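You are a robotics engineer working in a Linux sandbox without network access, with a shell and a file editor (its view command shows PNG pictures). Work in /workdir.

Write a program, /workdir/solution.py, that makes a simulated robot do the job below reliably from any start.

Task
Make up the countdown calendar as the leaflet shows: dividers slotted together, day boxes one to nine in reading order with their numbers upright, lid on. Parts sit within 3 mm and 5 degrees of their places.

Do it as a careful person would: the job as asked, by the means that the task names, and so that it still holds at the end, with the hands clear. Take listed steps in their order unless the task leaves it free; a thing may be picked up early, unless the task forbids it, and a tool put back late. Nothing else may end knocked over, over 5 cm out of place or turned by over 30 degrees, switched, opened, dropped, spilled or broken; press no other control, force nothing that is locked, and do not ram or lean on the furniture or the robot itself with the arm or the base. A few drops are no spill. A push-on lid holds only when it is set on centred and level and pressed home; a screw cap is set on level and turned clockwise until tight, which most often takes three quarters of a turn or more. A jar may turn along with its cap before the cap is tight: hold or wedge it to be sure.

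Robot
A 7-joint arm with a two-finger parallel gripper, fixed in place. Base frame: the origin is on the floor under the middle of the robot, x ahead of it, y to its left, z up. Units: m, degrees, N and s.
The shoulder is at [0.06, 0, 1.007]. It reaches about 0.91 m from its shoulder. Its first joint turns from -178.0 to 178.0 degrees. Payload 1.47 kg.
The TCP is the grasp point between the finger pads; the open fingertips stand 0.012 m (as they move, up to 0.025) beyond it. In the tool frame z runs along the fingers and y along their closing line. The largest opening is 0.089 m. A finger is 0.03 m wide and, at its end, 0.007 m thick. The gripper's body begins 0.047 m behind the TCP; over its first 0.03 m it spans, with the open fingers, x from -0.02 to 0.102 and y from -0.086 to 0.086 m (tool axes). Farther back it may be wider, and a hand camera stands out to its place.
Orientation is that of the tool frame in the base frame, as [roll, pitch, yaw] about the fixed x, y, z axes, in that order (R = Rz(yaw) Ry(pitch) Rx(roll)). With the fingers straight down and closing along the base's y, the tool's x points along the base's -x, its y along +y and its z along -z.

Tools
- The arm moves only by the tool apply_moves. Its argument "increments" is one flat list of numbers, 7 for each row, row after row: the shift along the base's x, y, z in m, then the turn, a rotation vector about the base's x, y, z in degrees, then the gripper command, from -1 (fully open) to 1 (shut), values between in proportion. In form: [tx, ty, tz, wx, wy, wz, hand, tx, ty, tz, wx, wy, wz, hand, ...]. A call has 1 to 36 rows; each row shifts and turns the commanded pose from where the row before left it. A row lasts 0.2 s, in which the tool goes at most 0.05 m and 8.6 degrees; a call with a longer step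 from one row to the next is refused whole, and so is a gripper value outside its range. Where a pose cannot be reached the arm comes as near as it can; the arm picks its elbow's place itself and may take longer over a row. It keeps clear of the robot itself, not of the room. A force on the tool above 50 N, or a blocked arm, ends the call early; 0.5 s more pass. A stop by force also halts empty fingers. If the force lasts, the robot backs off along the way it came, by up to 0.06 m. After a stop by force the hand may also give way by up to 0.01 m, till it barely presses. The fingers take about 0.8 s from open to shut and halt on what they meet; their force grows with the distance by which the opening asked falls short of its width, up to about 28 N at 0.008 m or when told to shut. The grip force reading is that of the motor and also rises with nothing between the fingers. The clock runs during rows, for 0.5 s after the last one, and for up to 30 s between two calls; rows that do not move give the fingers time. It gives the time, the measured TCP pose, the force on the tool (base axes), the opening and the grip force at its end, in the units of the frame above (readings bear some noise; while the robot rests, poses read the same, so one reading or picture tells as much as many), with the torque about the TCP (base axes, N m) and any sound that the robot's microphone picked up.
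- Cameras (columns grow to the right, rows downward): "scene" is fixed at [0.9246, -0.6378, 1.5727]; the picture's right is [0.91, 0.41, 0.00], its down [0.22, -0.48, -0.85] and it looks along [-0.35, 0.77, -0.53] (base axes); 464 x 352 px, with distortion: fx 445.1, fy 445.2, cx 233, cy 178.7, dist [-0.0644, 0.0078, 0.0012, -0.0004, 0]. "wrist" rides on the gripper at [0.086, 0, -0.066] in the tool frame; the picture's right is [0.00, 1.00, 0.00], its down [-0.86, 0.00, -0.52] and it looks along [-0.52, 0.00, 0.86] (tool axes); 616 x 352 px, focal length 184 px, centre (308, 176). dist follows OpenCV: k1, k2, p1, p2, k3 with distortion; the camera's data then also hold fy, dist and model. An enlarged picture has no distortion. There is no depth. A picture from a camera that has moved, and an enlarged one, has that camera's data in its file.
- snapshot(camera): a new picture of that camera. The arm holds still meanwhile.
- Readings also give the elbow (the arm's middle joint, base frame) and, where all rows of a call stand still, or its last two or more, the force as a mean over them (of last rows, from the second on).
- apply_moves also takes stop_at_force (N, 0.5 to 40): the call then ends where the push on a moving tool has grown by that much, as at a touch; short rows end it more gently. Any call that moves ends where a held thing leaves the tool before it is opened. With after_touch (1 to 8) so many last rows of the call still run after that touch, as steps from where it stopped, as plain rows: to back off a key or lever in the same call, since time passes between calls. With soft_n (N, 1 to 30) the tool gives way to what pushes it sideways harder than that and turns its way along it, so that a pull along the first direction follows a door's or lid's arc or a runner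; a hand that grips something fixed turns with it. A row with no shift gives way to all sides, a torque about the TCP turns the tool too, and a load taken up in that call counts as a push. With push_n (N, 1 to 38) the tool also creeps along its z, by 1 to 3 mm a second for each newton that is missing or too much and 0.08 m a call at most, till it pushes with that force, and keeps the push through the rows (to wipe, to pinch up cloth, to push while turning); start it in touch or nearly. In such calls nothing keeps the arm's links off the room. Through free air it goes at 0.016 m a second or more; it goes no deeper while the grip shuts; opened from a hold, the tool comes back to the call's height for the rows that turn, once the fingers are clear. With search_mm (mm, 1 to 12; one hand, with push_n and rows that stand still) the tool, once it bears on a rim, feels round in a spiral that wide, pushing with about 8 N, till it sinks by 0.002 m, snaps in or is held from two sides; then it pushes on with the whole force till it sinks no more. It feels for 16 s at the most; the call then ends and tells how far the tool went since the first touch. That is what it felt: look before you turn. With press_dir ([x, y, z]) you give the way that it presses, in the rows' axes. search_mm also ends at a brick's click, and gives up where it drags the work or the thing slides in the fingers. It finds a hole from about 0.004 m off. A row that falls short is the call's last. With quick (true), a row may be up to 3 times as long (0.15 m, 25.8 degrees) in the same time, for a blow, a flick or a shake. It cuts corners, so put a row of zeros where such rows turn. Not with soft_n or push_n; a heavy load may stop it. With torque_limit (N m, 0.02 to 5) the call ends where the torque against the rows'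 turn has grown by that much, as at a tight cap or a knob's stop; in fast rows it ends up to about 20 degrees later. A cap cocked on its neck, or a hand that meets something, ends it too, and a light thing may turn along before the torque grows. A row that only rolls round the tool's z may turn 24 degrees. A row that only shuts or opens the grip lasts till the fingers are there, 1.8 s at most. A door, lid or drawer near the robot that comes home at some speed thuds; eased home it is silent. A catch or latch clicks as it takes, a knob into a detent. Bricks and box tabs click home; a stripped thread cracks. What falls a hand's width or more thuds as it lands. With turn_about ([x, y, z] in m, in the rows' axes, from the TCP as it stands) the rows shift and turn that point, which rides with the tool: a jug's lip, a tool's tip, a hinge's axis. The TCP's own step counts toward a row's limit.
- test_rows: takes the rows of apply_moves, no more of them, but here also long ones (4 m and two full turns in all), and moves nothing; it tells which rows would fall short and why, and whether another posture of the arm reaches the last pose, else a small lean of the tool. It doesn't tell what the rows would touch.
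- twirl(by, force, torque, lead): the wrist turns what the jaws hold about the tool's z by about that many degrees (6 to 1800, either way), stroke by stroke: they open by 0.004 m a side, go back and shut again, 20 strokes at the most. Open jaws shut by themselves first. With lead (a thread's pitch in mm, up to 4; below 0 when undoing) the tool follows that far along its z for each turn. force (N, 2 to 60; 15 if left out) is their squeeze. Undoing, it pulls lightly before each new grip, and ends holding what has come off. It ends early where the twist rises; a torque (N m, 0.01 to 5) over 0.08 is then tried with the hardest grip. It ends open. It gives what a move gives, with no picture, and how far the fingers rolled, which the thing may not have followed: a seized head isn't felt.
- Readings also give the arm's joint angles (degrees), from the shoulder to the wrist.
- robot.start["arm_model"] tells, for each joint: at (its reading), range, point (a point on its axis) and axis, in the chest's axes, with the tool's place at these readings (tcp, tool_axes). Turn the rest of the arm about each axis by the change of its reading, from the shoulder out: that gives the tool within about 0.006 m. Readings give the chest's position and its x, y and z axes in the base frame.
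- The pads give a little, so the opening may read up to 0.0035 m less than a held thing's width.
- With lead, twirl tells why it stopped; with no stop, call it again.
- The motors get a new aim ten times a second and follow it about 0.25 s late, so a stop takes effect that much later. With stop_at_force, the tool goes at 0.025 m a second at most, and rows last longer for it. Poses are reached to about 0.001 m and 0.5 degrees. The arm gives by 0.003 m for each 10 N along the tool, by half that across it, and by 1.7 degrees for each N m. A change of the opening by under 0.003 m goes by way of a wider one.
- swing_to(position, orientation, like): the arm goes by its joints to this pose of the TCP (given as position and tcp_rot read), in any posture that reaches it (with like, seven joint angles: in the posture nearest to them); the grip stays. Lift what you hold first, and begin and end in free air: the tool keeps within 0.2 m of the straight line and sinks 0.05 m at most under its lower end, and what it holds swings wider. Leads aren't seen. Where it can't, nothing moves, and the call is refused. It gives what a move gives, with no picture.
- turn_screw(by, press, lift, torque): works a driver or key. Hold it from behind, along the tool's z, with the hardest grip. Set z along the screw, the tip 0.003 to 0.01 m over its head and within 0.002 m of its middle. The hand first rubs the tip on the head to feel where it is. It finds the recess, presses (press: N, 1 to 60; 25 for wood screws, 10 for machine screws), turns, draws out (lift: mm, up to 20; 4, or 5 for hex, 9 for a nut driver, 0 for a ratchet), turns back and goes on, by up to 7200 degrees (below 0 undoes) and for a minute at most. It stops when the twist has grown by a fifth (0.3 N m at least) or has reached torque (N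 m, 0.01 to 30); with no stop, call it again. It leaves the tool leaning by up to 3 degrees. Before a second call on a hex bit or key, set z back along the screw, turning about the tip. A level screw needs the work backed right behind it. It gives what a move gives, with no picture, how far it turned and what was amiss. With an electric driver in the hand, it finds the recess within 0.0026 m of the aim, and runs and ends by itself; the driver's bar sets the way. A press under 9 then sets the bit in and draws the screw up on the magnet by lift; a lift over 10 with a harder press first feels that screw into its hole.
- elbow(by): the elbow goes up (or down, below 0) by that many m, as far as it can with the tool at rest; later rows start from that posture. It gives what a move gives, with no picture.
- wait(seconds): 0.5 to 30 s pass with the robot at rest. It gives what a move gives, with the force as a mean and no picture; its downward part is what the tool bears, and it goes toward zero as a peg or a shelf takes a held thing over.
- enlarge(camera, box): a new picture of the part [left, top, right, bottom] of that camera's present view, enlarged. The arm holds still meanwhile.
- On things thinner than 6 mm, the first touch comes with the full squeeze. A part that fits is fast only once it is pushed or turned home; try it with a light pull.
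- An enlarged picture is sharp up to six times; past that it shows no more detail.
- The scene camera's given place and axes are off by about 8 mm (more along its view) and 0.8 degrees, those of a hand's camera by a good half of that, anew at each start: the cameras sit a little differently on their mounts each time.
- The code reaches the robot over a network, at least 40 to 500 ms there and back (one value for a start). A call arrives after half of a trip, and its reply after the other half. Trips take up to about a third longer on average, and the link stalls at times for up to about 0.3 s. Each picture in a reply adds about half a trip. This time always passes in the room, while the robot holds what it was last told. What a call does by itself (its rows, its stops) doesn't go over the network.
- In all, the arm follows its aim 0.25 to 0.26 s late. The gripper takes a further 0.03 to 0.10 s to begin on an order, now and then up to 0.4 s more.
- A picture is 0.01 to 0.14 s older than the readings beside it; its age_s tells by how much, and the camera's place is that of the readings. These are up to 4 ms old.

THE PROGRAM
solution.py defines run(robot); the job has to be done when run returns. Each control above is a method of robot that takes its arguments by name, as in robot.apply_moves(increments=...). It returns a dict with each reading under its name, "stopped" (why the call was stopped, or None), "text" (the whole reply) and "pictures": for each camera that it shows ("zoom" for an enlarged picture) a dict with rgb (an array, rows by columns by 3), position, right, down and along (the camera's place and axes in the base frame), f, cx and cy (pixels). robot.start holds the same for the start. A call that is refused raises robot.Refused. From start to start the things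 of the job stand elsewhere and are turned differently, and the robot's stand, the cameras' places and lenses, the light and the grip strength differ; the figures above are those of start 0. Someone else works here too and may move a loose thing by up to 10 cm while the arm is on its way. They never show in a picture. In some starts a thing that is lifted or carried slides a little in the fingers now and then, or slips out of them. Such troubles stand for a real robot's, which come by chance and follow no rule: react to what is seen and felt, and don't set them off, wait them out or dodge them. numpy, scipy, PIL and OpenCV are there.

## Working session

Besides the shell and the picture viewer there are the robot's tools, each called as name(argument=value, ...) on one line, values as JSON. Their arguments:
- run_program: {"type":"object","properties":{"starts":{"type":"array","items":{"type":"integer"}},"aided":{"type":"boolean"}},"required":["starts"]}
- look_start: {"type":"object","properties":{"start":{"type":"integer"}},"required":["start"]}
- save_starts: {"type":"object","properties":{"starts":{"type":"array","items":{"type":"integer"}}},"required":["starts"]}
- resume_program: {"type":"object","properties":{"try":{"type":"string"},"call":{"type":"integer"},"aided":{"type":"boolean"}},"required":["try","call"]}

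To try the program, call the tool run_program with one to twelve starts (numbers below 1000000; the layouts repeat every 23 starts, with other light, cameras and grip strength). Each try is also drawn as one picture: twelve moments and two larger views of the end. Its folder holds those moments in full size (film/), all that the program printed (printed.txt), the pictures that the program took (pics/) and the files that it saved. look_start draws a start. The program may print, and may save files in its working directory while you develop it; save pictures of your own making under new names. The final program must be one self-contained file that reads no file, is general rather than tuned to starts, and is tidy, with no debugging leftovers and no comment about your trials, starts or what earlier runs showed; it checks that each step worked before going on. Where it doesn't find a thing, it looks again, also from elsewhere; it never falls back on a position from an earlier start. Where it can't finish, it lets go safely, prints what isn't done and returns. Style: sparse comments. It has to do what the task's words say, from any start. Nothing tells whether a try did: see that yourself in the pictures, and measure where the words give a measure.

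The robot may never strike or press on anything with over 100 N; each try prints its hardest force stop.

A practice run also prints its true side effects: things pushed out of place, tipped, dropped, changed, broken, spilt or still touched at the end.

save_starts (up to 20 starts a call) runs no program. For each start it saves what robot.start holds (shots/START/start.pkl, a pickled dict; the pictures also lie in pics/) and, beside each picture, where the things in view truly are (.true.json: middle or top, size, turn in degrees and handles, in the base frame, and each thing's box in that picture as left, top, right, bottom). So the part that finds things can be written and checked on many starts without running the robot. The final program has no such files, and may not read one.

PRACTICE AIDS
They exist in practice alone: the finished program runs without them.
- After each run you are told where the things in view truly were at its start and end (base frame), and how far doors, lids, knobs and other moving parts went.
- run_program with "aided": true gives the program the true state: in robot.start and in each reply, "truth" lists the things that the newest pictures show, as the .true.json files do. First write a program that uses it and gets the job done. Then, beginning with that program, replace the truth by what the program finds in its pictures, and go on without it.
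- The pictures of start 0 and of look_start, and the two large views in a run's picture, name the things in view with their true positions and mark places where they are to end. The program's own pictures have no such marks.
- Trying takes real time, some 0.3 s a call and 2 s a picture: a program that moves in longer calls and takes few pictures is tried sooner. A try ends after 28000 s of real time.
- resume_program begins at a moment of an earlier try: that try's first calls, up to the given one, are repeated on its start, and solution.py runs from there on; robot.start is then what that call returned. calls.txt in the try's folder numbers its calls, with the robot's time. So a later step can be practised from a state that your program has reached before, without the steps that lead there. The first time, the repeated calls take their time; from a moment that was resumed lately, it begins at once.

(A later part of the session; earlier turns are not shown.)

```bash
cd /workdir; cat src/60_parts.py
```

```text
# The tool's pose in the part's frame, the width between the pads, and how much further they feel for the ground.
Grasp = namedtuple("Grasp", "cost tool width feel", defaults=[0.0])


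def pinch(point, yaw, lean, width):
    """The tool with its fingertips' middle at the point, leaning about the closing line with the camera's side up."""
    R = rz(yaw) @ DOWN @ turn([0, lean, 0])
    return Pose(point - fingertip(width) * R[:, 2], R)


def knob_pinch(base, yaw, lean, width):
    """A grasp of a knob that keeps the fingertips' lower corner just clear of its base."""
    aside = rz(yaw) @ [-0.006 * np.clip(lean / 25, -1, 1), 0, 0.015 * abs(np.sin(np.radians(lean)))]
    return pinch(base + aside, yaw, lean, width)


class Part:
    """A thing to be put into the case.

    seats are its right poses in the case's frame. gates are the heights above the seat at which it enters a narrow
    place, each with the way to keep to there. play tells in which directions it can be caught at a gate, and by how
    much it is shifted then. centre is the point that the fingers close on, with room to spare before they do.
    A tumbled part is one that has fallen and may lie in any attitude, up to a height of tallest; clutter lies round
    it. The hand slants by steepest at most when it grasps."""
    centre, tallest, steepest = np.zeros(3), 0.0, 53

    def __init__(self, job):
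        self.job, self.arm = job, job.arm
        self.near, self.parked, self.tumbled = None, None, False
        self.failed, self.clutter = [], []

    def __str__(self):
        return self.name

    def onward_cost(self, grasp):
        return 22 * (self.job.seat_for(self, grasp.tool.inv(), 0.003) is None)

    def gripped(self, held):
        """The pose in the tool's frame after the pads have centred and squared the part."""
        axis = held.R[:, 2]
        R = turn(np.degrees(np.cross(axis, unit(axis * [1, 0, 1])))) @ held.R
        return Pose(held(self.centre) * [1, 0, 1] - R @ self.centre, R)

    def vantage(self, pose, grasp):
        """Where the hand takes a last look before it grasps."""
        return (pose @ grasp).raised(self.standoff)

    def ways(self, pose, tool):
        """The direction from which the fingers come, and the one in which they lift."""
        back = -tool.R[:, 2] if self.tumbled else pose.R[:, 2]
        return back, unit(back + UP)

    def in_hand(self, held):
        return held

    def thread(self, seat):
        """Lowers the part through its gates. Returns None if it got home, or else the force that stopped it."""
        job, arm = self.job, self.arm
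        goal = job.case @ seat @ job.held.inv()
        legs = []
        for height, way in self.gates:
            lane = goal.moved(job.case.R @ way)
            above, below = lane.raised(height + 0.003), lane.raised(max(height - 0.003, 0.002))
            legs += [(above, 0.003, True), (below, 0.0008, False)]
        legs += [(goal.raised(0.004), 0.0025, False), (goal.raised(-0.005), 0.001, False)]
        for pose, speed, exact in legs:
            if pose.p[2] > arm.aim.p[2] + 0.001 and not exact:
                continue
            push = job.lower(pose, speed, self.force)
            if push is not None:
                # The part may have slid down between the pads, so it can be home while the hand is still high.
                return None if arm.pose.p[2] < goal.p[2] + 0.022 else push
            if exact:
                arm.settle(pose)
        return None

    def caught_side(self, seat, push):
        """The side or corner at which the part bears, in its own frame."""
        job, arm = self.job, self.arm
        depth = (arm.pose @ job.held)(self.shape)[:, 2].min() - arm.pose.p[2]
        torque = arm.torque() - np.cross(depth * UP, push)
        side = (job.case @ seat).inv()(arm.pose.p + np.cross(UP, torque) / push[2]) * (self.play > 0)
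        return np.where(np.abs(side) > 0.45 * np.abs(side).max(), np.sign(side), 0)

    def insert(self, seat):
        for _ in range(3):
            push = self.thread(seat)
            if push is None:
                return True
            self.job.held = self.job.held @ Pose(self.play * self.caught_side(seat, push))
            self.job.go(self.arm.aim.raised(0.004), speed=0.002)
        return False

    def parking_places(self):
        """Lists of poses on the board; first those from which the part comes to stand upright."""
        def badness(R):
            tilt = Pose(R=R).tilt
            return tilt if tilt < 40 else 100 + abs(tilt - 90)

        spots = list(self.job.free_spots(np.linalg.norm(self.shape[0, :2])))
        for R in sorted((DOWN @ turn([0, lean, 0]) @ self.job.held.R for lean in range(-24, 49, 3)), key=badness):
            body = self.shape @ R.T
            rest = Pose(-flat(body.mean(0)) - body[:, 2].min() * UP, R)
            for spot in spots:
                yield [Pose(spot, rz(a)) @ rest for a in range(0, 360, 20)]


class Divider(Part):
    """One that has fallen flat is taken by its long edges, stood on end against the case's wall and grasped anew by
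    its faces. If it can't go in from there, it is first stood across a corner of the case."""
    width, room, standoff, hover, force = CARD_THICK, 0.014, 0.046, 0.012, 3.0
    tallest, steepest = 2 * CARD_HALF + 0.01, 77
    shape = corners(CARD_HALF, CARD_THICK / 2, -CARD_HEIGHT, 0)
    gates = [(CASE_DEPTH, np.zeros(3))]
    play = np.array([0.0012, 0, 0])

    def __init__(self, job, kind, side):
        super().__init__(job)
        self.kind, self.paint, self.name = kind, card_paint(kind, job.white), f"a {kind} divider"
        frame = Pose(R=rz(0 if kind == "brown" else 90))
        self.seats = [frame @ Pose([0, side * PITCH / 2, CARD_HEIGHT - CASE_DEPTH], rz(a)) for a in (0, 180)]
        self.blocks = [(self.seats[0] @ CARD_MIDDLE, np.array([CARD_HALF, CARD_THICK / 2, CARD_HEIGHT / 2]))]
        self.home = self.stations = None

    def locate(self):
        """Looks where it was last left, then in the rack, then all over the board. None if it is in its seat."""
        job = self.job
        self.home, self.stations, self.clutter, self.tumbled = None, None, [], True
        if self.near is not None:
            job.check_case(job.look_at(job.case(CASE_TOP), 0.24))
            pose = self.parked and self.measure(self.parked) or self.search(self.near) or self.search(self.near, 60, 36)
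            if self.fell_home(pose):
                return None
            if pose:
                return pose
        stock = job.racked.count(self.kind) if job.find_rack({self.kind, "grey"}) else 0
        # One that is missing from the rack may lie in the case, in the way of the others.
        stray = stock < sum(part.name == self.name for part in job.undone) and self.search(job.case.p)
        if stray:
            return stray
        if stock:
            self.tumbled = False
            return job.rack @ Pose([0, RACK_SLOTS[job.racked.index(self.kind)], 0])
        places = [job.board([x, y, 0]) for x in (-0.3, -0.15, 0, 0.15, 0.3) for y in (-0.07, 0.08)]
        for near in sorted(places, key=lambda place: np.linalg.norm(place - (job.rack or job.case).p)):
            pose = self.search(near)
            if pose:
                return pose
        raise Setback(f"{self} was not found")

    def fell_home(self, found):
        """One in its seat is hard to see, so it is felt for there unless it was found astray nearby."""
        seat = self.job.case @ self.seats[0]
        astray = found and 0.004 < np.linalg.norm(found(CARD_MIDDLE.p) - seat(CARD_MIDDLE.p)) < 0.12
        if astray and not self.failed or np.linalg.norm(flat(self.near - seat.p)) > 0.06:
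            return False
        return any(self.seated(seat @ Pose([x, 0, 0])) for x in (0, 0.05, -0.05))

    def search(self, near, bearing=0, askew=24):
        job = self.job
        middle = flat(near) + (job.board.p[2] + 0.04) * UP
        side = rz(bearing) @ self.arm.outward(middle)
        views = job.look_round(middle + corners(0.115, 0.115, 0, 0), 0.22, side, 120, (askew - 12, askew))
        axis = np.outer([-0.06, 0, 0.06], [1, 0, 0]) + CARD_MIDDLE.p
        racked = rack_blocks(job.rack, [True] * 4) if job.rack else []
        unlike = slot_blocks(job.rack, [kind not in (None, self.kind) for kind in job.racked])

        def lies_in(blocks, card):
            return all(distance_to(blocks, card(axis[[i]])) < 0.003 for i in range(3))

        seat = job.case @ self.seats[0]
        cards = find_loose_cards(views, self.kind, job.white, middle + 0.02 * UP, job.case, seat) if views else []
        cards = [card for card in cards if not (lies_in(job.blocks, job.case.inv() @ card) or lies_in(unlike, card))]
        for card in sorted(cards, key=lambda card: lies_in(racked, card))[:2]:
            card = self.measure(card)
            if card:
                self.clutter = [block for block in job.clutter(views, card(axis)) if not lies_in([block], card)]
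                return card
        return None

    def measure(self, guess):
        job = self.job
        face = guess.R[:, 1] * np.sign(guess.R[2, 1])
        side = unit(flat(face) + 0.2 * self.arm.outward(guess.p))
        views = job.look_round(guess(self.shape), 0.2, side, 70, (24, 36))
        shifts = (0, 0.004, -0.004, 0.008, -0.008) if views else ()
        fits = (fit_loose_card(views, guess @ Pose([x, 0, 0]), self.kind, job.white) for x in shifts)
        card, support = max(fits, key=lambda f: f[1], default=(None, 0))
        if support < 0.5:
            return None
        job.peak = card(self.shape)[:, 2].max()
        plate = card @ CARD_MIDDLE
        if abs(plate.R[2, 2]) < 0.08 and abs(plate.R[2, 1]) > 0.9:
            # One that lies almost flat does lie flat.
            plate = plate.moved(spin=np.degrees(np.cross(plate.R[:, 2], unit(flat(plate.R[:, 2])))))
        return plate @ CARD_MIDDLE.inv()

    def face_pinches(self, leans, places, depth, rolls=(0,)):
        for yaw, lean, along, roll in product((0, 180), leans, places, rolls):
            tool = Pose(R=turn([roll, 0, 0])) @ pinch(np.array([along, 0, -depth]), yaw, lean, self.width)
            yield Grasp(abs(lean) + 1500 * min(abs(along), 0.005 + abs(along) / 3) + 2 * abs(roll), tool, self.width)

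    def edge_pinches(self, places):
        for face, yaw, lean, along in product((90, -90), (0, 180), range(-30, 41, 10), places):
            for depth, feel in ((0.008, 0), (0.005, 0), (0.001, 0.004), (-0.002, 0.006)):
                tool = CARD_MIDDLE @ Pose(R=turn([face, 0, 0])) @ pinch([along, 0, -depth], yaw, lean, CARD_HEIGHT)
                yield Grasp(0.3 * abs(lean) + 300 * abs(along) + 2000 * (0.008 - depth), tool, CARD_HEIGHT, feel)

    def grasps(self):
        if not self.tumbled:
            yield from self.face_pinches(range(0, 36, 5), (0, -0.006, 0.006), 0.02, (0, -4, 4))
            return
        places = np.arange(-3, 4) * 0.015
        over = CARD_MIDDLE @ Pose(R=turn([180, 0, 0])) @ CARD_MIDDLE.inv()
        for grasp in self.face_pinches((-25, *range(-20, 51, 10)), (*places, -0.006, 0.006), 0.015, (0, -12, 12)):
            yield from (grasp, grasp._replace(tool=over @ grasp.tool))
        yield from self.edge_pinches(places)

    def find_stations(self):
        """Lists of poses to set the divider down in, each with the cost of getting from there to its seat."""
        job = self.job
        across_corner = [job.case @ Pose(R=rz(a)) @ Pose([0, 0.052, CARD_HEIGHT], rz(b))
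                         for a, b in product((45, 135, 225, 315), (0, 180))]
        wall = Pose([0, LINER_IN, -LINER_DROP], turn([-5.5, 0, 0]))
        upright = wall @ Pose((CARD_HALF - CASE_DEPTH + LINER_DROP) * UP, turn([0, 90, 0]))
        on_end = [job.case @ Pose(R=rz(a)) @ upright @ Pose(R=turn([b, 0, 0]) @ rz(c)) @ CARD_MIDDLE.inv()
                  for a, b, c in product((0, 90, 180, 270), (0, 180), (0, 180))]

        def within_reach(leans, places):
            tools = [grasp.tool for grasp in self.face_pinches(leans, places, 0.015)]
            return [pose for pose in on_end if any(job.can_grasp(self, pose @ tool, self.width) for tool in tools)]

        return [(40, across_corner), (60, within_reach((-20, -25), [0])), (90, within_reach((40, 50), (-0.03, 0.03)))]

    def onward_cost(self, grasp):
        job, held = self.job, grasp.tool.inv()
        if job.seat_for(self, held, 0.003):
            return 0
        self.stations = self.stations or self.find_stations()
        for cost, poses in self.stations:
            tool = job.parking_tool(poses, held, grasp.width + self.room + 0.002)
            if tool:
                return cost + 0.5 * slant(-tool.R[:, 2])
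        return np.inf

    def vantage(self, pose, grasp):
        """The camera stays over the divider, so that it doesn't see an end face."""
        if self.tumbled:
            return pose @ grasp @ Pose(-self.standoff * UP)
        tool = super().vantage(pose, grasp)
        along = pose.inv()((tool @ self.arm.mount).p)[0]
        return tool.moved((np.clip(along, -0.058, 0.058) - along) * pose.R[:, 0])

    def ways(self, pose, tool):
        return super().ways(pose, tool)[0], UP

    def confirm(self, pose):
        if self.tumbled:
            return pose
        view = self.arm.look(pose(self.shape), 20)
        pose, support = fit_card(view, pose, self.paint)
        ends = [card_end(view, pose, side, 0.0015, self.paint).weight[0] for side in (1, -1)]
        self.home = pose
        return pose if support > 0.5 and min(ends) > 0.5 else None

    def gripped(self, held):
        axis = held.R[:, np.abs(held.R[1]).argmax()]
        R = turn(np.degrees(np.cross(axis * np.sign(axis[1]), [0, 1, 0]))) @ held.R
        return Pose((held @ CARD_MIDDLE).p * [1, 0, 1], R) @ CARD_MIDDLE.inv()

    def parking_places(self):
        if self.home and self.job.seat_for(self, self.job.held):
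            yield [self.home]
        yield from (poses for _, poses in self.find_stations())

    def seated(self, seat):
        return self.job.lies_flush(seat, 5)


class DayBox(Part):
    width, room, standoff, hover, force = 2 * KNOB_RADIUS, 0.015, 0.040, 0.012, 2.5
    shape = corners(BOX_HALF, BOX_HALF, -BOX_HEIGHT, 0)
    surroundings = corners(0.05, 0.05, -0.02, 0)
    centre = KNOB_AT + 0.006 * UP
    play = np.array([0.0008, 0.0008, 0])

    def __init__(self, job, number):
        super().__init__(job)
        self.paint, self.name = BoxPaint(number, job.white), f"day box {number}"
        cell = np.array([(number - 1) % 3 - 1, 1 - (number - 1) // 3, 0])
        self.seat = Pose(PITCH * cell + (BOX_HEIGHT - CASE_DEPTH) * UP)
        self.gates = [(CASE_DEPTH - LINER_DROP, -0.001 * cell)] * int(cell.any()) + [(CARD_HEIGHT, 0.0004 * cell)]
        self.blocks = [(self.seat @ Pose(BOX_MIDDLE), np.array([BOX_HALF, BOX_HALF, BOX_HEIGHT / 2])),
                       (self.seat @ Pose(self.centre), np.array([KNOB_RADIUS, KNOB_RADIUS, KNOB_HEIGHT / 2]))]
        self.view, self.vain = None, []

    @property
    def seats(self):
        """A tumbled box has to be set down the right way up and found anew before it can go in."""
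        return [] if self.tumbled else [self.seat]

    def gripped(self, held):
        return held if self.tumbled else super().gripped(held)

    def spot(self, views, count):
        """Places far off the board, and those that were looked at in vain, come last."""
        board = self.job.board
        plan = Plan(board @ Pose([0, 0.07, BOX_HEIGHT - 0.004]), 0.56, 0.28, 0.0025)
        doubt = 3 * np.clip(np.abs(board.inv()(plan.points)[..., :2]) - BOARD_HALF - 0.03, 0, 0.1).max(-1)
        for point in self.vain:
            doubt += 0.3 * (np.linalg.norm(plan.points - point, axis=-1) < 0.04)
        return [point + 0.004 * UP for score, point in spot_box(views, self.paint, plan, count, doubt) if score > 0]

    def places(self):
        yield from self.spot(self.job.overview, 2) if self.near is None else [self.near]
        yield from self.spot(self.job.look_over(), 5)

    def upright_box(self, view, near):
        pose, support = find_box(view, self.paint, near, 0.025)
        self.view, self.tumbled = view, False
        return pose if support > 0.55 and number_by_colour(view, pose, self.job.white) == self.paint.number else None

    def any_box(self, view, near):
        """A box in any attitude, looked at from three sides that the case doesn't hide."""
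        job, paint = self.job, BoxPaint(self.paint.number, self.job.white, 0.91)
        (score, near), = spot_box([view], paint, Plan(Pose(near), 0.09, 0.09, 0.002), 1)
        if score < 0.12:
            return None
        away = max((job.case.R @ rz(a)[:, 0] for a in (0, 90, 180, 270)), key=lambda way: way @ (near - job.case.p))
        views = job.look_round(near + self.surroundings, 0.18, away, 80)
        if not views:
            return None
        pose, support = find_tumbled_box(views, paint, near, job.white, job.case)
        for view in views:
            upright = self.upright_box(view, pose(BOX_MIDDLE) - BOX_MIDDLE if support > 0.5 else near)
            if upright and fit_box(views, upright, paint, knob=False)[1] > support - 0.1:
                return upright
        self.tumbled = True
        return pose if support > 0.5 else None

    def locate(self):
        untouched = self.near is None
        for near in self.places():
            view = self.job.look_at(near + self.surroundings, 0.18)
            pose = view and (untouched and self.upright_box(view, near) or self.any_box(view, near))
            if pose:
                return pose
            self.vain.append(near)
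        raise Setback(f"{self} was not found")

    def grasps(self):
        for yaw in range(0, 360, 15):
            for lean in (0, 6, 12, 18, 24, 30, 36, 42, -10, -20):
                cost = 1.5 * abs(lean) + 0.1 * abs(wrap(yaw, 90))
                yield Grasp(cost, knob_pinch(KNOB_AT + 0.002 * UP, yaw, lean, self.width), self.width)
        if self.tumbled:
            yield from self.righting_grasps()

    def righting_grasps(self):
        def awkward(lean):
            """The hand can lean further with its camera on the upper side."""
            return 0.1 * abs(lean) + max(abs(lean) - (80 if lean > 0 else 55), 0)

        for yaw, lean in product(range(0, 360, 15), (50, 60, 70, 80, 90, -40, -50, -60, -70, -80, -90)):
            yield Grasp(85 + awkward(lean), knob_pinch(0.002 * UP, yaw, lean, self.width), self.width)
        for yaw, lean, shift in product(range(0, 360, 90), range(-170, 181, 10), (0, 0.009, -0.009)):
            tool = pinch(BOX_MIDDLE + shift * UP, yaw, lean, 2 * BOX_HALF)
            yield Grasp(70 + awkward(lean) + 1000 * abs(shift), tool.moved(-0.005 * tool.R[:, 2]), 2 * BOX_HALF)
        for yaw, lean in product((0, 180), range(0, 360, 15)):
            tool = Pose(R=turn([90, 0, 0])) @ pinch(np.zeros(3), yaw, lean, BOX_HEIGHT)
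            yield Grasp(170 + abs(wrap(lean, 90)), tool.moved(BOX_MIDDLE - 0.01 * tool.R[:, 2]), BOX_HEIGHT)

    def confirm(self, pose):
        if self.tumbled:
            return pose
        view = self.arm.look(pose(self.shape), 20)
        alone, support = fit_box([view], pose, self.paint, (4, 4, 2, 2, 2, 4))
        both, agreement = fit_box([view, self.view], alone, self.paint, reaches=(0.0015, 0.001, 0.0007))
        return both if min(support, agreement) > 0.5 else None

    def in_hand(self, held):
        tool = self.arm.pose
        view = self.arm.look((tool @ held)(self.shape), 20)
        best = (None, 0.45)
        for slide, pitch, spin in [(0, 0, 0), (4, 0, 0), (0, 12, 0), (0, -12, 0), (0, 0, 12), (0, 0, -12)]:
            start = held.moved([0, 0, slide / 1000], [0, pitch, spin])
            pose, support = fit_box([view], tool @ self.gripped(start), self.paint, (2, 0.3, 2, 0.4, 4, 4), axes=tool.R)
            if support > best[1]:
                best = (tool.inv() @ pose, support)
            if support > 0.75:
                break
        return best[0]

    def seated(self, seat):
        view = self.arm.look(seat(self.shape), 20)
        pose, support = fit_box([view], seat, self.paint, (2, 2, 1, 1, 1, 2), (0.002, 0.0012, 0.001),
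                                hidden=lambda points: points[:, 2] < seat.p[2] - 0.003)
        if number_by_colour(view, pose, self.job.white) != self.paint.number:
            return False
        if support > 0.3 and np.linalg.norm(pose.p - seat.p) < 0.003:
            return True
        return self.job.lies_flush(seat @ Pose(KNOB_AT + KNOB_HEIGHT * UP), 4)


class Lid(Part):
    name = "the lid"
    width, room, standoff, hover, force = 2 * LID_KNOB_RADIUS, 0.019, 0.065, 0.05, 2.5
    shape = corners(LID_HALF, LID_HALF, -LID_THICK, 0)
    centre, tallest = 0.014 * UP, 0.11
    resting = [Pose((LID_THICK - LINER_DROP) * UP, rz(a)) for a in (0, 90, 180, 270)]
    blocks = []
    view = None

    @property
    def seats(self):
        """The turn of a tumbled lid is not known, so it has to be laid on the board and found anew."""
        return [] if self.tumbled else self.resting

    def places(self):
        job = self.job
        if self.near is not None:
            yield self.near
        level = job.board.raised(LID_THICK)
        found = [spot_lid(view, level, 0.5, 0.26, job.white, job.case) for view in job.look_over()]
        yield from (pose.p for score, pose in sorted(found, key=lambda f: -f[0]) if score > 0.15)
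        yield from (job.case.p, job.board([-0.25, 0, 0]), job.board([0.25, 0, 0]))

    def level_lid(self, near):
        job = self.job
        self.view, self.tumbled = job.look_at(near + corners(0.11, 0.11, 0, 0), 0.26), False
        if self.view is None:
            return None
        score, pose = spot_lid(self.view, Pose(near), 0.04, 0.04, job.white)
        pose, knob, edges = fit_lid([self.view], pose, job.white)
        return pose if score > 0.2 and knob > 0.6 and edges > 0.4 else None

    def any_lid(self, near):
        """A lid that may lean or lie on other things, found by its knob."""
        job = self.job
        middle, side = flat(near) + (job.board.p[2] + 0.055) * UP, self.arm.outward(near)
        views = job.look_round(middle + corners(0.13, 0.13, 0, 0), 0.24, side, 120)
        score, top = spot_knob_top(views, middle, 0.17, 0.045, job.white)
        views = job.look_round(top + corners(0.035, 0.035, -0.02, 0), 0.18, side, 120, (18, 30)) if score > 0.4 else []
        if not views:
            return None
        pose, support = fit_leaning_lid(views, spot_knob_top(views, top, 0.03, 0.016, job.white)[1])
        if support < 0.55:
            return None
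        level = pose.tilt < 6 and pose.p[2] < job.board.p[2] + 0.01 and self.level_lid(pose.p)
        self.tumbled, job.peak = not level, pose(self.shape)[:, 2].max()
        return level or pose

    def locate(self):
        at_rest = self.near is None or self.parked
        for near in self.places():
            on_board = flat(near) + (self.job.board.p[2] + LID_THICK) * UP
            pose = at_rest and self.level_lid(on_board) or self.any_lid(near)
            if pose:
                return pose
        raise Setback("the lid was not found")

    def grasps(self):
        for yaw in range(45, 360, 90):
            for lean in (0, 6, 12, 18, 24, 30, 36):
                yield Grasp(1.5 * lean, knob_pinch(0.006 * UP, yaw, lean, self.width), self.width)

    def confirm(self, pose):
        if self.tumbled:
            return pose
        better, knob, edges = fit_lid([self.arm.look(), self.view], pose, self.job.white)
        return better if knob > 0.6 and edges > 0.25 else None

    def insert(self, seat):
        """Dips one corner into the case, slides it into the case's corner and lays the lid down."""
        job, arm = self.job, self.arm
        goal = job.case @ seat
        low = unit(flat((goal @ job.held.inv()).R[:, 1]))
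        dip = 2.5 * np.cross(UP, low)
        start = goal.moved(-0.005 * low, dip).raised(LINER_DROP) @ job.held.inv()
        if job.lower(start.raised(0.014), 0.004, self.force) is not None:
            return False
        arm.settle(start.raised(0.014))
        if job.lower(start.raised(-0.004), 0.0008, self.force) is None:
            return False
        touch = arm.pose.p[2] - start.p[2]
        arm.settle(start.raised(touch + 0.0013), 0.0005)
        for shift in (0.0084, -0.0012):
            job.go(arm.aim.moved(shift * low), speed=0.001, rest=1)
        level = goal.moved(0.0022 * low).raised(touch) @ job.held.inv()
        if job.lower(level.raised(0.003), 0.0005, self.force) is None:
            job.lower(level.raised(-0.004), 0.0008, self.force)
        return arm.pose.p[2] < level.p[2] + 0.002

    def seated(self, seat):
        return self.job.lies_flush(seat.raised(LID_KNOB_HEIGHT), 12)
```

```bash
cd /workdir; cat src/70_job.py
```

```text
RELEASE = 0.0045


def distance_to(blocks, points):
    """The least distance from these points to any of the blocks; negative inside one."""
    least = np.inf
    for pose, half in blocks:
        q = np.abs((points - pose.p) @ pose.R) - half
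        least = min(least, (np.linalg.norm(np.maximum(q, 0), axis=1) + np.minimum(q.max(1), 0)).min())
    return least


def wall_blocks():
    thick, high = (RIM_OUT - RIM_IN) / 2, CASE_HEIGHT / 2
    wall = Pose([0, RIM_IN + thick, -high]), np.array([RIM_OUT, thick, high])
    liner = Pose([0, (RIM_IN + LINER_IN) / 2, -high - LINER_DROP]), np.array([RIM_IN, 0.002, high])
    return [(Pose(R=rz(a)) @ pose, half) for pose, half in (wall, liner) for a in (0, 90, 180, 270)]


class Job:
    def __init__(self, robot):
        self.robot, self.arm = robot, Arm(robot)
        self.board = self.case = self.rack = self.white = None
        self.part = self.grasp = self.held = None
        self.overview, self.racked = [], []
        self.lookouts = cycle([(0, 0.06, 0.35), (0.06, 0.02, 0.35), (-0.06, -0.01, 0.35)])
        self.blocks, self.peak = wall_blocks(), 0.0
        self.undone, self.tries_left = ["the whole job"], 40

    # Moving

    def clear_height(self, tools):
        """How high the TCP has to be for the hand and its load to pass over everything, turned as in these poses."""
        points = HAND if self.held is None else np.vstack([HAND, self.held(self.part.shape)])
        sag = max(-(points @ tool.R[2]).min() for tool in tools)
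        return max(self.board.p[2] + CASE_HEIGHT, self.peak) + 0.019 + max(sag, 0.026)

    def check_hold(self):
        if self.held is not None and self.arm.opening < 0.5 * self.grasp.width:
            part, below = self.part, flat((self.arm.pose @ self.held).p)
            self.held, self.peak = None, self.board.p[2] + part.tallest
            part.near = below + (self.board.p[2] - part.shape[:, 2].min()) * UP
            raise Setback(f"{part} slipped out of the fingers")

    def try_go(self, goal, **options):
        arm = self.arm
        for tries_left in (2, 1, 0):
            arrived = arm.move(goal, **options)
            if arrived or "left the tool" not in arm.stopped or not tries_left:
                break
            arm.move(rest=3)
            self.check_hold()
        self.check_hold()
        return arrived

    def go(self, goal, **options):
        if not self.try_go(goal, **options):
            raise Setback(f"a move was stopped: {self.arm.stopped}")

    def unwind(self, goal):
        """Brings the arm into a posture from which it can reach the goal, high over the board's front."""
        arm = self.arm
        flange = flat(arm.shoulder) + 0.4 * arm.outward(goal.p) + (self.board.p[2] + 0.26 + arm.WRIST_BACK) * UP
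        self.try_go(arm.aim.raised(max(flange[2] - arm.WRIST_BACK - arm.aim.p[2], 0)), speed=0.02)
        self.try_go(Pose(flange + arm.WRIST_BACK * arm.aim.R[:, 2], arm.aim.R), speed=0.02, rest=1)
        for R in (goal.R, hand_pose(flange, heading(arm.outward(goal.p)) - 180).R):
            with suppress(self.robot.Refused):
                arm.swing(Pose(flange + arm.WRIST_BACK * R[:, 2], R))
                return self.check_hold()
        raise Setback("the arm found no way into a better posture")

    def travel(self, goal, height=0.0, grip=None):
        """Up, across and down."""
        arm = self.arm
        height = max(height, self.clear_height(arm.path_to(goal, 1, 15)))
        pace = dict(grip=grip, rest=1) if self.held is None else dict(speed=0.03, spin=6.0, rest=1)
        if arm.aim.p[2] < height - 0.003:
            self.go(arm.aim.raised(height - arm.aim.p[2]), speed=0.02)
        above = goal.raised(max(height - goal.p[2], 0))
        if not self.try_go(above, **pace) or arm.wrist_flipped:
            self.unwind(above)
            self.go(above, **pace)
        arm.raise_elbow()
        if goal.p[2] < height - 0.001:
            self.go(goal, speed=0.005, stop_at_force=6)

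    def look_at(self, points, distance, side=np.zeros(3), slants=(12, 24)):
        """A picture of these points from above and a little to one side, or None if the arm can't get there."""
        ways = [turn(angle * rz(a)[:, 0])[:, 2] for angle in slants for a in range(0, 360, 45)]
        eyes = [(0.5 * slant(way) + 200 * extra - 200 * way @ side, points.mean(0) + (distance + extra) * way)
                for way in ways for extra in (0, 0.06, 0.12)]
        pose = self.arm.viewpoint(points, eyes, self.clear_height)
        if pose is None:
            return None
        self.travel(pose, grip=SHUT)
        return self.arm.look(points)

    def look_round(self, points, distance, side, apart, slants=(12, 24)):
        """Pictures from this side and from this many degrees to its left and right; none unless there are two."""
        views = [self.look_at(points, distance, rz(a) @ side, slants) for a in (-apart, 0, apart)]
        views = [view for view in views if view is not None]
        return views if len(views) > 1 else []

    # Finding the work

    def find_board(self):
        arm, start = self.arm, self.robot.start["pictures"]
        views = [View(start["scene"]), arm.view(start["wrist"])]
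        level = arm.shoulder[2] - 0.26
        self.board, share = find_board(views, level, arm.shoulder)
        for swing in (-40, 0, 40, 80):
            if share > 0.25:
                return
            eye = flat(arm.shoulder) + 0.4 * rz(swing)[:, 0] + (level + 0.36) * UP
            arm.move(hand_pose(eye, swing - 180, -20 * rz(swing)[:, 1]), rest=1)
            views.append(arm.look())
            self.board, share = find_board(views, level, arm.shoulder)
        if share < 0.15:
            raise Trouble("the project board was not found")

    def look_over(self):
        """Three pictures along the board, each time from somewhere else."""
        arm, board = self.arm, self.board
        R = hand_pose(board.p, board.yaw - 90, 25 * board.R[:, 0]).R
        middle = next(self.lookouts)
        way = board.R[:, 0] * (1 if board.inv()(arm.aim.p)[0] < middle[0] else -1)
        self.overview = []
        for eye in board(middle) + np.outer([-0.28, 0, 0.28], way):
            self.travel(arm.nearest_reached(Pose(eye - R @ arm.mount.p, R)), grip=SHUT)
            self.overview.append(arm.look())
        return self.overview

    def rough_case(self, heights):
        near, angles = self.board.raised(CASE_HEIGHT), range(0, 90, 3)
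        score, case = spot_case(self.overview[1], near, 0.17, angles, heights)
        for view in self.overview[::2]:
            if score < 0.09:
                below = Pose(flat(view.cam.p) + near.p[2] * UP, near.R)
                score, case = max((score, case), spot_case(view, below, 0.17, angles, heights), key=lambda f: f[0])
        if score < 0.06:
            raise Setback("the case was not found")
        return case

    def calibrate(self):
        """Learns where the hand camera truly sits by looking at the case's rim with the hand turned many ways."""
        arm = self.arm
        self.board, _ = find_board(self.look_over(), self.board.p[2], arm.shoulder)
        case = self.rough_case(np.arange(-0.04, 0.041, 0.01))
        views = []
        for roll, height, lean, ahead in ((0, 0.16, 0, 0.04), (60, 0.14, -18, -0.03), (140, 0.10, 0, 0.02),
                                          (60, 0.09, 0, 0.02), (-60, 0.14, -18, -0.03), (-140, 0.10, 0, 0.02)):
            frame = rz(heading(arm.outward(case.p)) - 180 - roll)
            pose = hand_pose(case.p + frame @ [ahead, 0, height], heading(frame[:, 0]), lean * frame[:, 1])
            self.travel(arm.nearest_reached(pose))
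            views.append(arm.look(case(CASE_TOP)))
        mount, case, error = calibrate(views + self.overview, arm.mount, case)
        if error > 0.4:
            raise Setback("the pictures of the case do not agree")
        arm.mount, self.case, self.white = mount, case, rim_white(views, case)
        self.board, _ = find_board(self.overview, case.p[2] - CASE_HEIGHT, arm.shoulder)

    def find_label(self):
        """Turns the case's frame so that the label is at its front."""
        arm = self.arm
        walls = [self.case @ Pose(R=rz(a)) for a in (0, 90, 180, 270)]
        shares = []
        for wall in sorted(walls, key=lambda wall: -wall.R[:, 1] @ arm.outward(wall.p)):
            points = wall(corners(RIM_OUT, 0, -CASE_HEIGHT, 0) + [0, -RIM_OUT, 0])
            eyes = [(200 * abs(x) + 100 * z, wall([x, -RIM_OUT - y, z]))
                    for x in (0, -0.06, 0.06) for y, z in ((0.10, 0.16), (0.07, 0.18), (0.10, 0.24))]
            pose = arm.viewpoint(points, eyes, self.clear_height)
            if pose is not None:
                self.travel(pose)
                shares.append((label_share(arm.look(points), wall, self.white), wall))
                if shares[-1][0] > 0.55:
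                    break
        share, wall = max(shares, key=lambda s: s[0], default=(0, None))
        if share < 0.3:
            raise Setback("the case's label was not found")
        self.case = wall

    def find_case(self):
        """Finds the case anew after it has been moved."""
        self.look_over()
        case = self.rough_case([0])
        view = self.look_at(case(CASE_TOP), 0.24)
        if view is None:
            raise Setback("the case is out of reach")
        case, support = follow_case(view, case)
        if support < 0.35:
            raise Setback("the case was not found")
        self.case = case
        self.find_label()

    def check_case(self, view):
        """Follows small shifts of the case, and returns False if it had to be found anew."""
        case, support = follow_case(view, self.case) if view else (None, 0)
        if support < 0.35 or np.linalg.norm(case.p - self.case.p) > 0.03:
            self.find_case()
            return False
        self.case = case
        return True

    def find_rack(self, expected):
        """Finds the rack by the dividers in it, and notes the kind in each slot. Returns whether it was found."""
        rack = self.rack
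        for _ in range(4):
            if rack is None:
                _, rack = max((spot_rack(view, self.board, self.white, self.case) for view in self.overview),
                              key=lambda f: f[0])
            view = self.look_at(rack(corners(0.09, 0.085, 0, 0)), 0.22)
            if view is not None:
                _, near = spot_rack(view, self.board, self.white, self.case)
                rack, kinds, worth = fit_rack(view, near, self.white, expected)
                if worth > 0.5 and view.inside(view.project(rack(corners(0.082, 0.062, 0, 0)))).all():
                    self.rack, self.racked = rack, kinds
                    return True
                if worth > 0.5:
                    continue
            rack = None
            self.look_over()
        return False

    def clutter(self, views, points):
        """Blocks for the board, the case's floor, the rack, and the boxes that the views show beside these points."""
        blocks = [(self.board.raised(-0.013), np.array([*BOARD_HALF, 0.01])),
                  (self.case.raised(-CASE_DEPTH - 0.013), np.array([RIM_IN, RIM_IN, 0.01]))]
        blocks += rack_blocks(self.rack, self.racked) if self.rack else []
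        plan = Plan(Pose(flat(points.mean(0)) + (self.board.p[2] + BOX_HEIGHT - 0.004) * UP), 0.18, 0.18, 0.0025)
        for number in BOX_TINTS:
            (score, point), = spot_box(views, BoxPaint(number, self.white), plan, 1)
            if score > 0.3 and np.linalg.norm((points - point)[:, :2], axis=1).min() > 0.033:
                blocks.append((Pose(point - 0.008 * UP), np.array([0.028, 0.028, 0.02])))
        return blocks

    # Planning

    def clearance(self, tool, opening):
        points = tool(hand_points(opening))
        body = tool(HAND[HAND[:, 2] < -0.04])
        table, knobs = self.board.p[2] - BOARD_THICK, self.board.p[2] + BOX_HEIGHT + KNOB_HEIGHT
        walls = distance_to(self.blocks, self.case.inv()(points))
        return min(walls, points[:, 2].min() - table, body[:, 2].min() - knobs)

    def trespass(self, tool):
        """How far the hand reaches past the board's ends, or into the room behind it where the leaflet leans."""
        x, y, z = self.board.inv()(tool(HAND)).T
        behind = (y - BOARD_HALF[1] - 0.05 - 0.5 * z)[np.abs(x) < 0.35]
        return max(behind.max(initial=0), np.abs(x).max() - BOARD_HALF[0] - 0.19)

    def can_work(self, tool, opening):
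        return self.arm.reaches(tool) and self.arm.reaches(tool.raised(0.07)) and self.clearance(tool, opening) > 0.0015

    def can_grasp(self, part, tool, width):
        return slant(-tool.R[:, 2]) < part.steepest and self.can_work(tool, width + part.room + 0.002)

    def seat_for(self, part, held, margin=0.0):
        """A seat that the part can be put into as it is held, or None."""
        tools = [(seat, self.case @ seat @ held.inv()) for seat in part.seats]
        tools.sort(key=lambda t: abs(self.arm.roll(t[1])))
        return next((seat for seat, tool in tools if self.can_work(tool, part.width + RELEASE + margin)), None)

    def parking_tool(self, poses, held, opening):
        """The easiest pose of the hand that brings what it holds to one of these poses, or None."""
        tools = [pose @ held.inv() for pose in poses]
        tools = sorted((tool for tool in tools if tool.R[2, 2] < 0), key=lambda tool: abs(self.arm.roll(tool)))
        return next((tool for tool in tools if self.can_work(tool, opening) and self.trespass(tool) < 0.01), None)

    def choose_grasp(self, part, pose):
        def first_cost(grasp):
            tool = pose @ grasp.tool
            tried = sum(np.all(np.abs(step(tool, failed)) < [0.01] * 3 + [20] * 3) for failed in part.failed)
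            return grasp.cost + 0.03 * abs(self.arm.roll(tool)) + 120 * tried

        best = (np.inf, None)
        grasps = (grasp for grasp in part.grasps() if slant(-pose.R @ grasp.tool.R[:, 2]) < part.steepest)
        for cost, grasp in sorted(((first_cost(grasp), grasp) for grasp in grasps), key=lambda option: option[0]):
            if cost >= best[0]:
                break
            tool = pose @ grasp.tool
            if self.can_grasp(part, tool, grasp.width):
                overlap = max(0.002 - distance_to(part.clutter, tool(hand_points(grasp.width + part.room))), 0)
                cost += 1500 * self.trespass(tool) + 40 * (overlap > 0) + 5000 * overlap
                if cost < best[0]:
                    best = min(best, (cost + part.onward_cost(grasp), grasp), key=lambda option: option[0])
        return best[1]

    # Handling

    def pick(self, part, pose):
        arm = self.arm
        part.near, part.parked = pose.p, None
        grasp = self.choose_grasp(part, pose)
        if grasp is None or part.tumbled and len(part.failed) > 2:
            part.failed.clear()
            self.nudge(pose(part.shape))
            raise Setback(f"the fingers could not get round {part}")
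        vantage = part.vantage(pose, grasp.tool)
        self.travel(vantage, grip=grip_for(grasp.width + part.room))
        arm.settle(vantage, 0.0015)
        pose = part.confirm(pose)
        if pose is None:
            raise Setback(f"{part} is no longer where it was seen")
        goal = pose @ grasp.tool
        back, lift = part.ways(pose, goal)
        above = goal.moved(0.55 * part.standoff * back)
        part.failed.append(goal)
        self.go(above, speed=0.005, stop_at_force=4)
        arm.settle(above)
        if arm.move(goal, speed=0.002, stop_at_force=3):
            arm.settle(goal, 0.001)
        elif not arm.is_at(goal, 0.003, 3):
            raise Setback(f"the fingers met something on their way to {part}")
        if grasp.feel:
            arm.move(arm.aim @ Pose(grasp.feel * UP), speed=0.0008, stop_at_force=3)
        arm.set_grip(SHUT)
        if abs(arm.opening - grasp.width) > min(0.003, 0.6 * grasp.width):
            self.let_go()
            raise Setback(f"the grasp of {part} failed")
        part.failed.clear()
        self.part, self.grasp, self.held, self.peak = part, grasp, part.gripped(arm.pose.inv() @ pose), 0.0
        self.go(arm.aim.moved(0.02 * lift), speed=0.004, stop_at_force=12)

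    def let_go(self, room=RELEASE):
        self.held = None
        self.arm.move(grip=grip_for(self.arm.opening + room), rest=2)
        self.try_go(self.arm.aim.raised(0.012), speed=0.004)
        self.try_go(self.arm.aim.raised(0.035), speed=0.02, rest=1)

    def sight(self, part):
        """Hovers over the part's seat and measures the case and the part in the hand. Returns the seat."""
        arm = self.arm
        for _ in range(4):
            seat = self.seat_for(part, self.held)
            if seat is None:
                return None
            hover = (self.case @ seat @ self.held.inv()).raised(part.hover - seat.p[2] - part.shape[:, 2].min())
            if not arm.is_at(hover.raised(arm.pose.p[2] - hover.p[2]), 0.01, 8):
                self.travel(hover, hover.p[2])
            self.go(hover, speed=0.01, rest=1)
            if not self.check_case(arm.look()):
                continue
            held = part.in_hand(self.held)
            self.go(None, rest=1)
            if held is None:
                return None
            self.held = held
            if self.seat_for(part, held) is seat:
                return seat
        return None

    def lower(self, goal, speed, force):
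        """Lowers the held part to the goal. Returns the force on it if it comes to bear on something, or None."""
        arm = self.arm
        for _ in range(5):
            if self.try_go(goal, speed=speed, stop_at_force=force):
                return None
            if arm.stopped == arm.FELL_SHORT:
                raise Setback(arm.stopped)
            arm.move(arm.aim.raised(-0.0008), rest=5)
            self.check_hold()
            push = np.array(arm.reading["mean force"])
            if push[2] > 1.0 + 0.4 * np.linalg.norm(push[:2]):
                return push
            goal = goal.moved(0.00015 * flat(push))
        return None

    def fingertips_over(self, top):
        """Brings the shut fingertips over the origin of a level frame. Returns the pose in which they touch it."""
        def cost(tool):
            cramped = self.clearance(tool, 0) < 0.0015
            return 20 * slant(-tool.R[:, 2]) + abs(arm.roll(tool) - arm.present_roll) + 1000 * cramped

        arm = self.arm
        tools = [top @ knob_pinch(np.zeros(3), yaw, lean, 0) for lean in range(0, 33, 8) for yaw in (0, 90, 180, 270)]
        tools = [tool for tool in tools if arm.reaches(tool) and arm.reaches(tool.raised(0.07))]
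        if not tools:
            raise Setback("a part is out of reach")
        tool = min(tools, key=cost)
        self.travel(tool.raised(0.03), grip=SHUT)
        return tool

    def lies_flush(self, top, force):
        """Presses on the origin of a level frame, and tells whether the fingertips come to rest there."""
        tool = self.fingertips_over(top)
        if self.lower(tool.raised(0.008), 0.004, force) is None:
            self.lower(tool.raised(-0.004 - 0.0003 * force), 0.0008, force)
        height = self.arm.pose.p[2] - tool.p[2]
        self.go(self.arm.aim.raised(0.02), speed=0.005)
        return -0.0035 < height < 0.001

    def nudge(self, body):
        """Draws a part with these corners a little way toward more room, with the fingertips on its top."""
        middle, top = body.mean(0), body[:, 2].max()
        beside = np.abs(self.case.inv()(middle)[:2]).max() - RIM_OUT
        way = np.sign(beside) * (middle - self.case.p) if beside < 0.06 else self.board.p - middle
        tool = self.fingertips_over(Pose(flat(middle) + top * UP, self.case.R))
        if self.lower(tool.raised(middle[2] - top - 0.005), 0.0015, 2) is not None:
            self.try_go(self.arm.aim.moved(0.02 * unit(flat(way))), speed=0.002, push_n=4, press_dir=[0, 0, -1])
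        self.go(self.arm.aim.raised(0.02), speed=0.005)

    def place(self, part):
        """Puts the held part into its seat and returns that seat's pose."""
        for _ in range(3):
            seat = self.sight(part)
            if seat is None:
                break
            if part.insert(seat):
                self.let_go()
                return self.case @ seat
        self.put_aside()
        raise Setback(f"{part} has to be grasped anew")

    def free_spots(self, radius):
        """Bare places on the board within easy reach, best first."""
        plan = Plan(self.board, *BOARD_HALF, 0.004)
        pictures = [plan.of(view) for view in self.overview]
        colours = tint(np.vstack([image[valid] for image, valid in pictures]))
        paint = Paint(np.median(colours[colours[:, 0] - self.white[0] < -0.15], 0), 0.2)
        bare = sum(valid * (paint(image) - 0.6) for image, valid in pictures) > 0
        room = cv2.distanceTransform(np.pad(bare, 1).astype(np.uint8), cv2.DIST_L2, 3)[1:-1, 1:-1] * plan.step
        span = np.linalg.norm((plan.points - self.arm.shoulder)[..., :2], axis=-1)
        way = np.linalg.norm(plan.points - self.arm.aim.p, axis=-1)
        score = np.minimum(room, radius + 0.015) - 0.5 * np.maximum(np.abs(span - 0.48) - 0.1, 0) - 0.02 * way
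        for _ in range(8):
            _, where = best_pixel(score)
            yield plan.point(*where)
            cv2.circle(score, where, 8, -1, -1)

    def put_aside(self):
        part, held = self.part, self.held
        for poses in part.parking_places():
            tool = self.parking_tool(poses, held, self.grasp.width + part.room)
            if tool is None:
                continue
            self.travel(tool.raised(0.06))
            if self.lower(tool.raised(0.024), 0.005, 4) is None:
                self.arm.settle(tool.raised(0.024))
                self.lower(tool.raised(-0.012), 0.0015, 3)
                self.go(self.arm.aim.raised(0.0007), rest=1)
                part.parked = self.arm.pose @ held
                body = part.parked(part.shape)
                part.near = flat(body.mean(0)) + (self.board.p[2] - part.shape[:, 2].min()) * UP
                self.peak = body[:, 2].max()
                self.let_go(part.room)
                return
        raise Trouble(f"there is no room to set {part} down")

    def attempt(self, part):
        if self.held is None:
            pose = part.locate()
            if pose is None:
                return
            self.pick(part, pose)
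        seat = self.place(part)
        part.near = seat.p
        if not part.seated(seat):
            raise Setback(f"{part} does not sit right")

    def install(self, part):
        """Returns whether the part ends in its seat."""
        for _ in range(8):
            self.tries_left -= 1
            if self.tries_left < 0:
                raise Trouble("too many steps have gone wrong")
            try:
                self.attempt(part)
                self.blocks += part.blocks
                return True
            except (Setback, self.robot.Refused) as setback:
                print(setback)
        if self.held is not None:
            self.put_aside()
        return False

    def prepare(self):
        self.find_board()
        self.arm.trespass = self.trespass
        for stage in (self.calibrate, self.find_label):
            for tries_left in (2, 1, 0):
                try:
                    stage()
                    break
                except Setback as setback:
                    if not tries_left:
                        raise Trouble(setback)

    def make_up(self):
        """Goes stage by stage. A part that won't go in is tried once more at the end of its stage."""
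        stages = [[Divider(self, kind, side) for side in (1, -1)] for kind in ("brown", "grey")]
        stages += [[DayBox(self, number) for number in range(1, 10)], [Lid(self)]]
        self.undone = sum(stages, [])
        for parts in stages:
            for part in 2 * parts:
                if part in self.undone and self.install(part):
                    self.undone.remove(part)
            if any(part in self.undone for part in parts):
                return

    def withdraw(self):
        """Sets down whatever is still held, and lifts the hand clear."""
        arm = self.arm
        if self.held is not None:
            self.held = None
            arm.move(arm.aim.raised(self.board.p[2] - arm.aim.p[2]), speed=0.003, stop_at_force=3)
            self.let_go()
        if self.board is not None:
            arm.move(arm.aim.raised(max(self.board.p[2] + 0.24 - arm.aim.p[2], 0)), speed=0.02, rest=1)


def run(robot):
    job = Job(robot)
    try:
        job.prepare()
        job.make_up()
    except Exception as error:
        print(f"{type(error).__name__}: {error}")
    job.withdraw()
    print(f"Not done: {', '.join(map(str, job.undone))}." if job.undone else "The calendar is made up.")
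```

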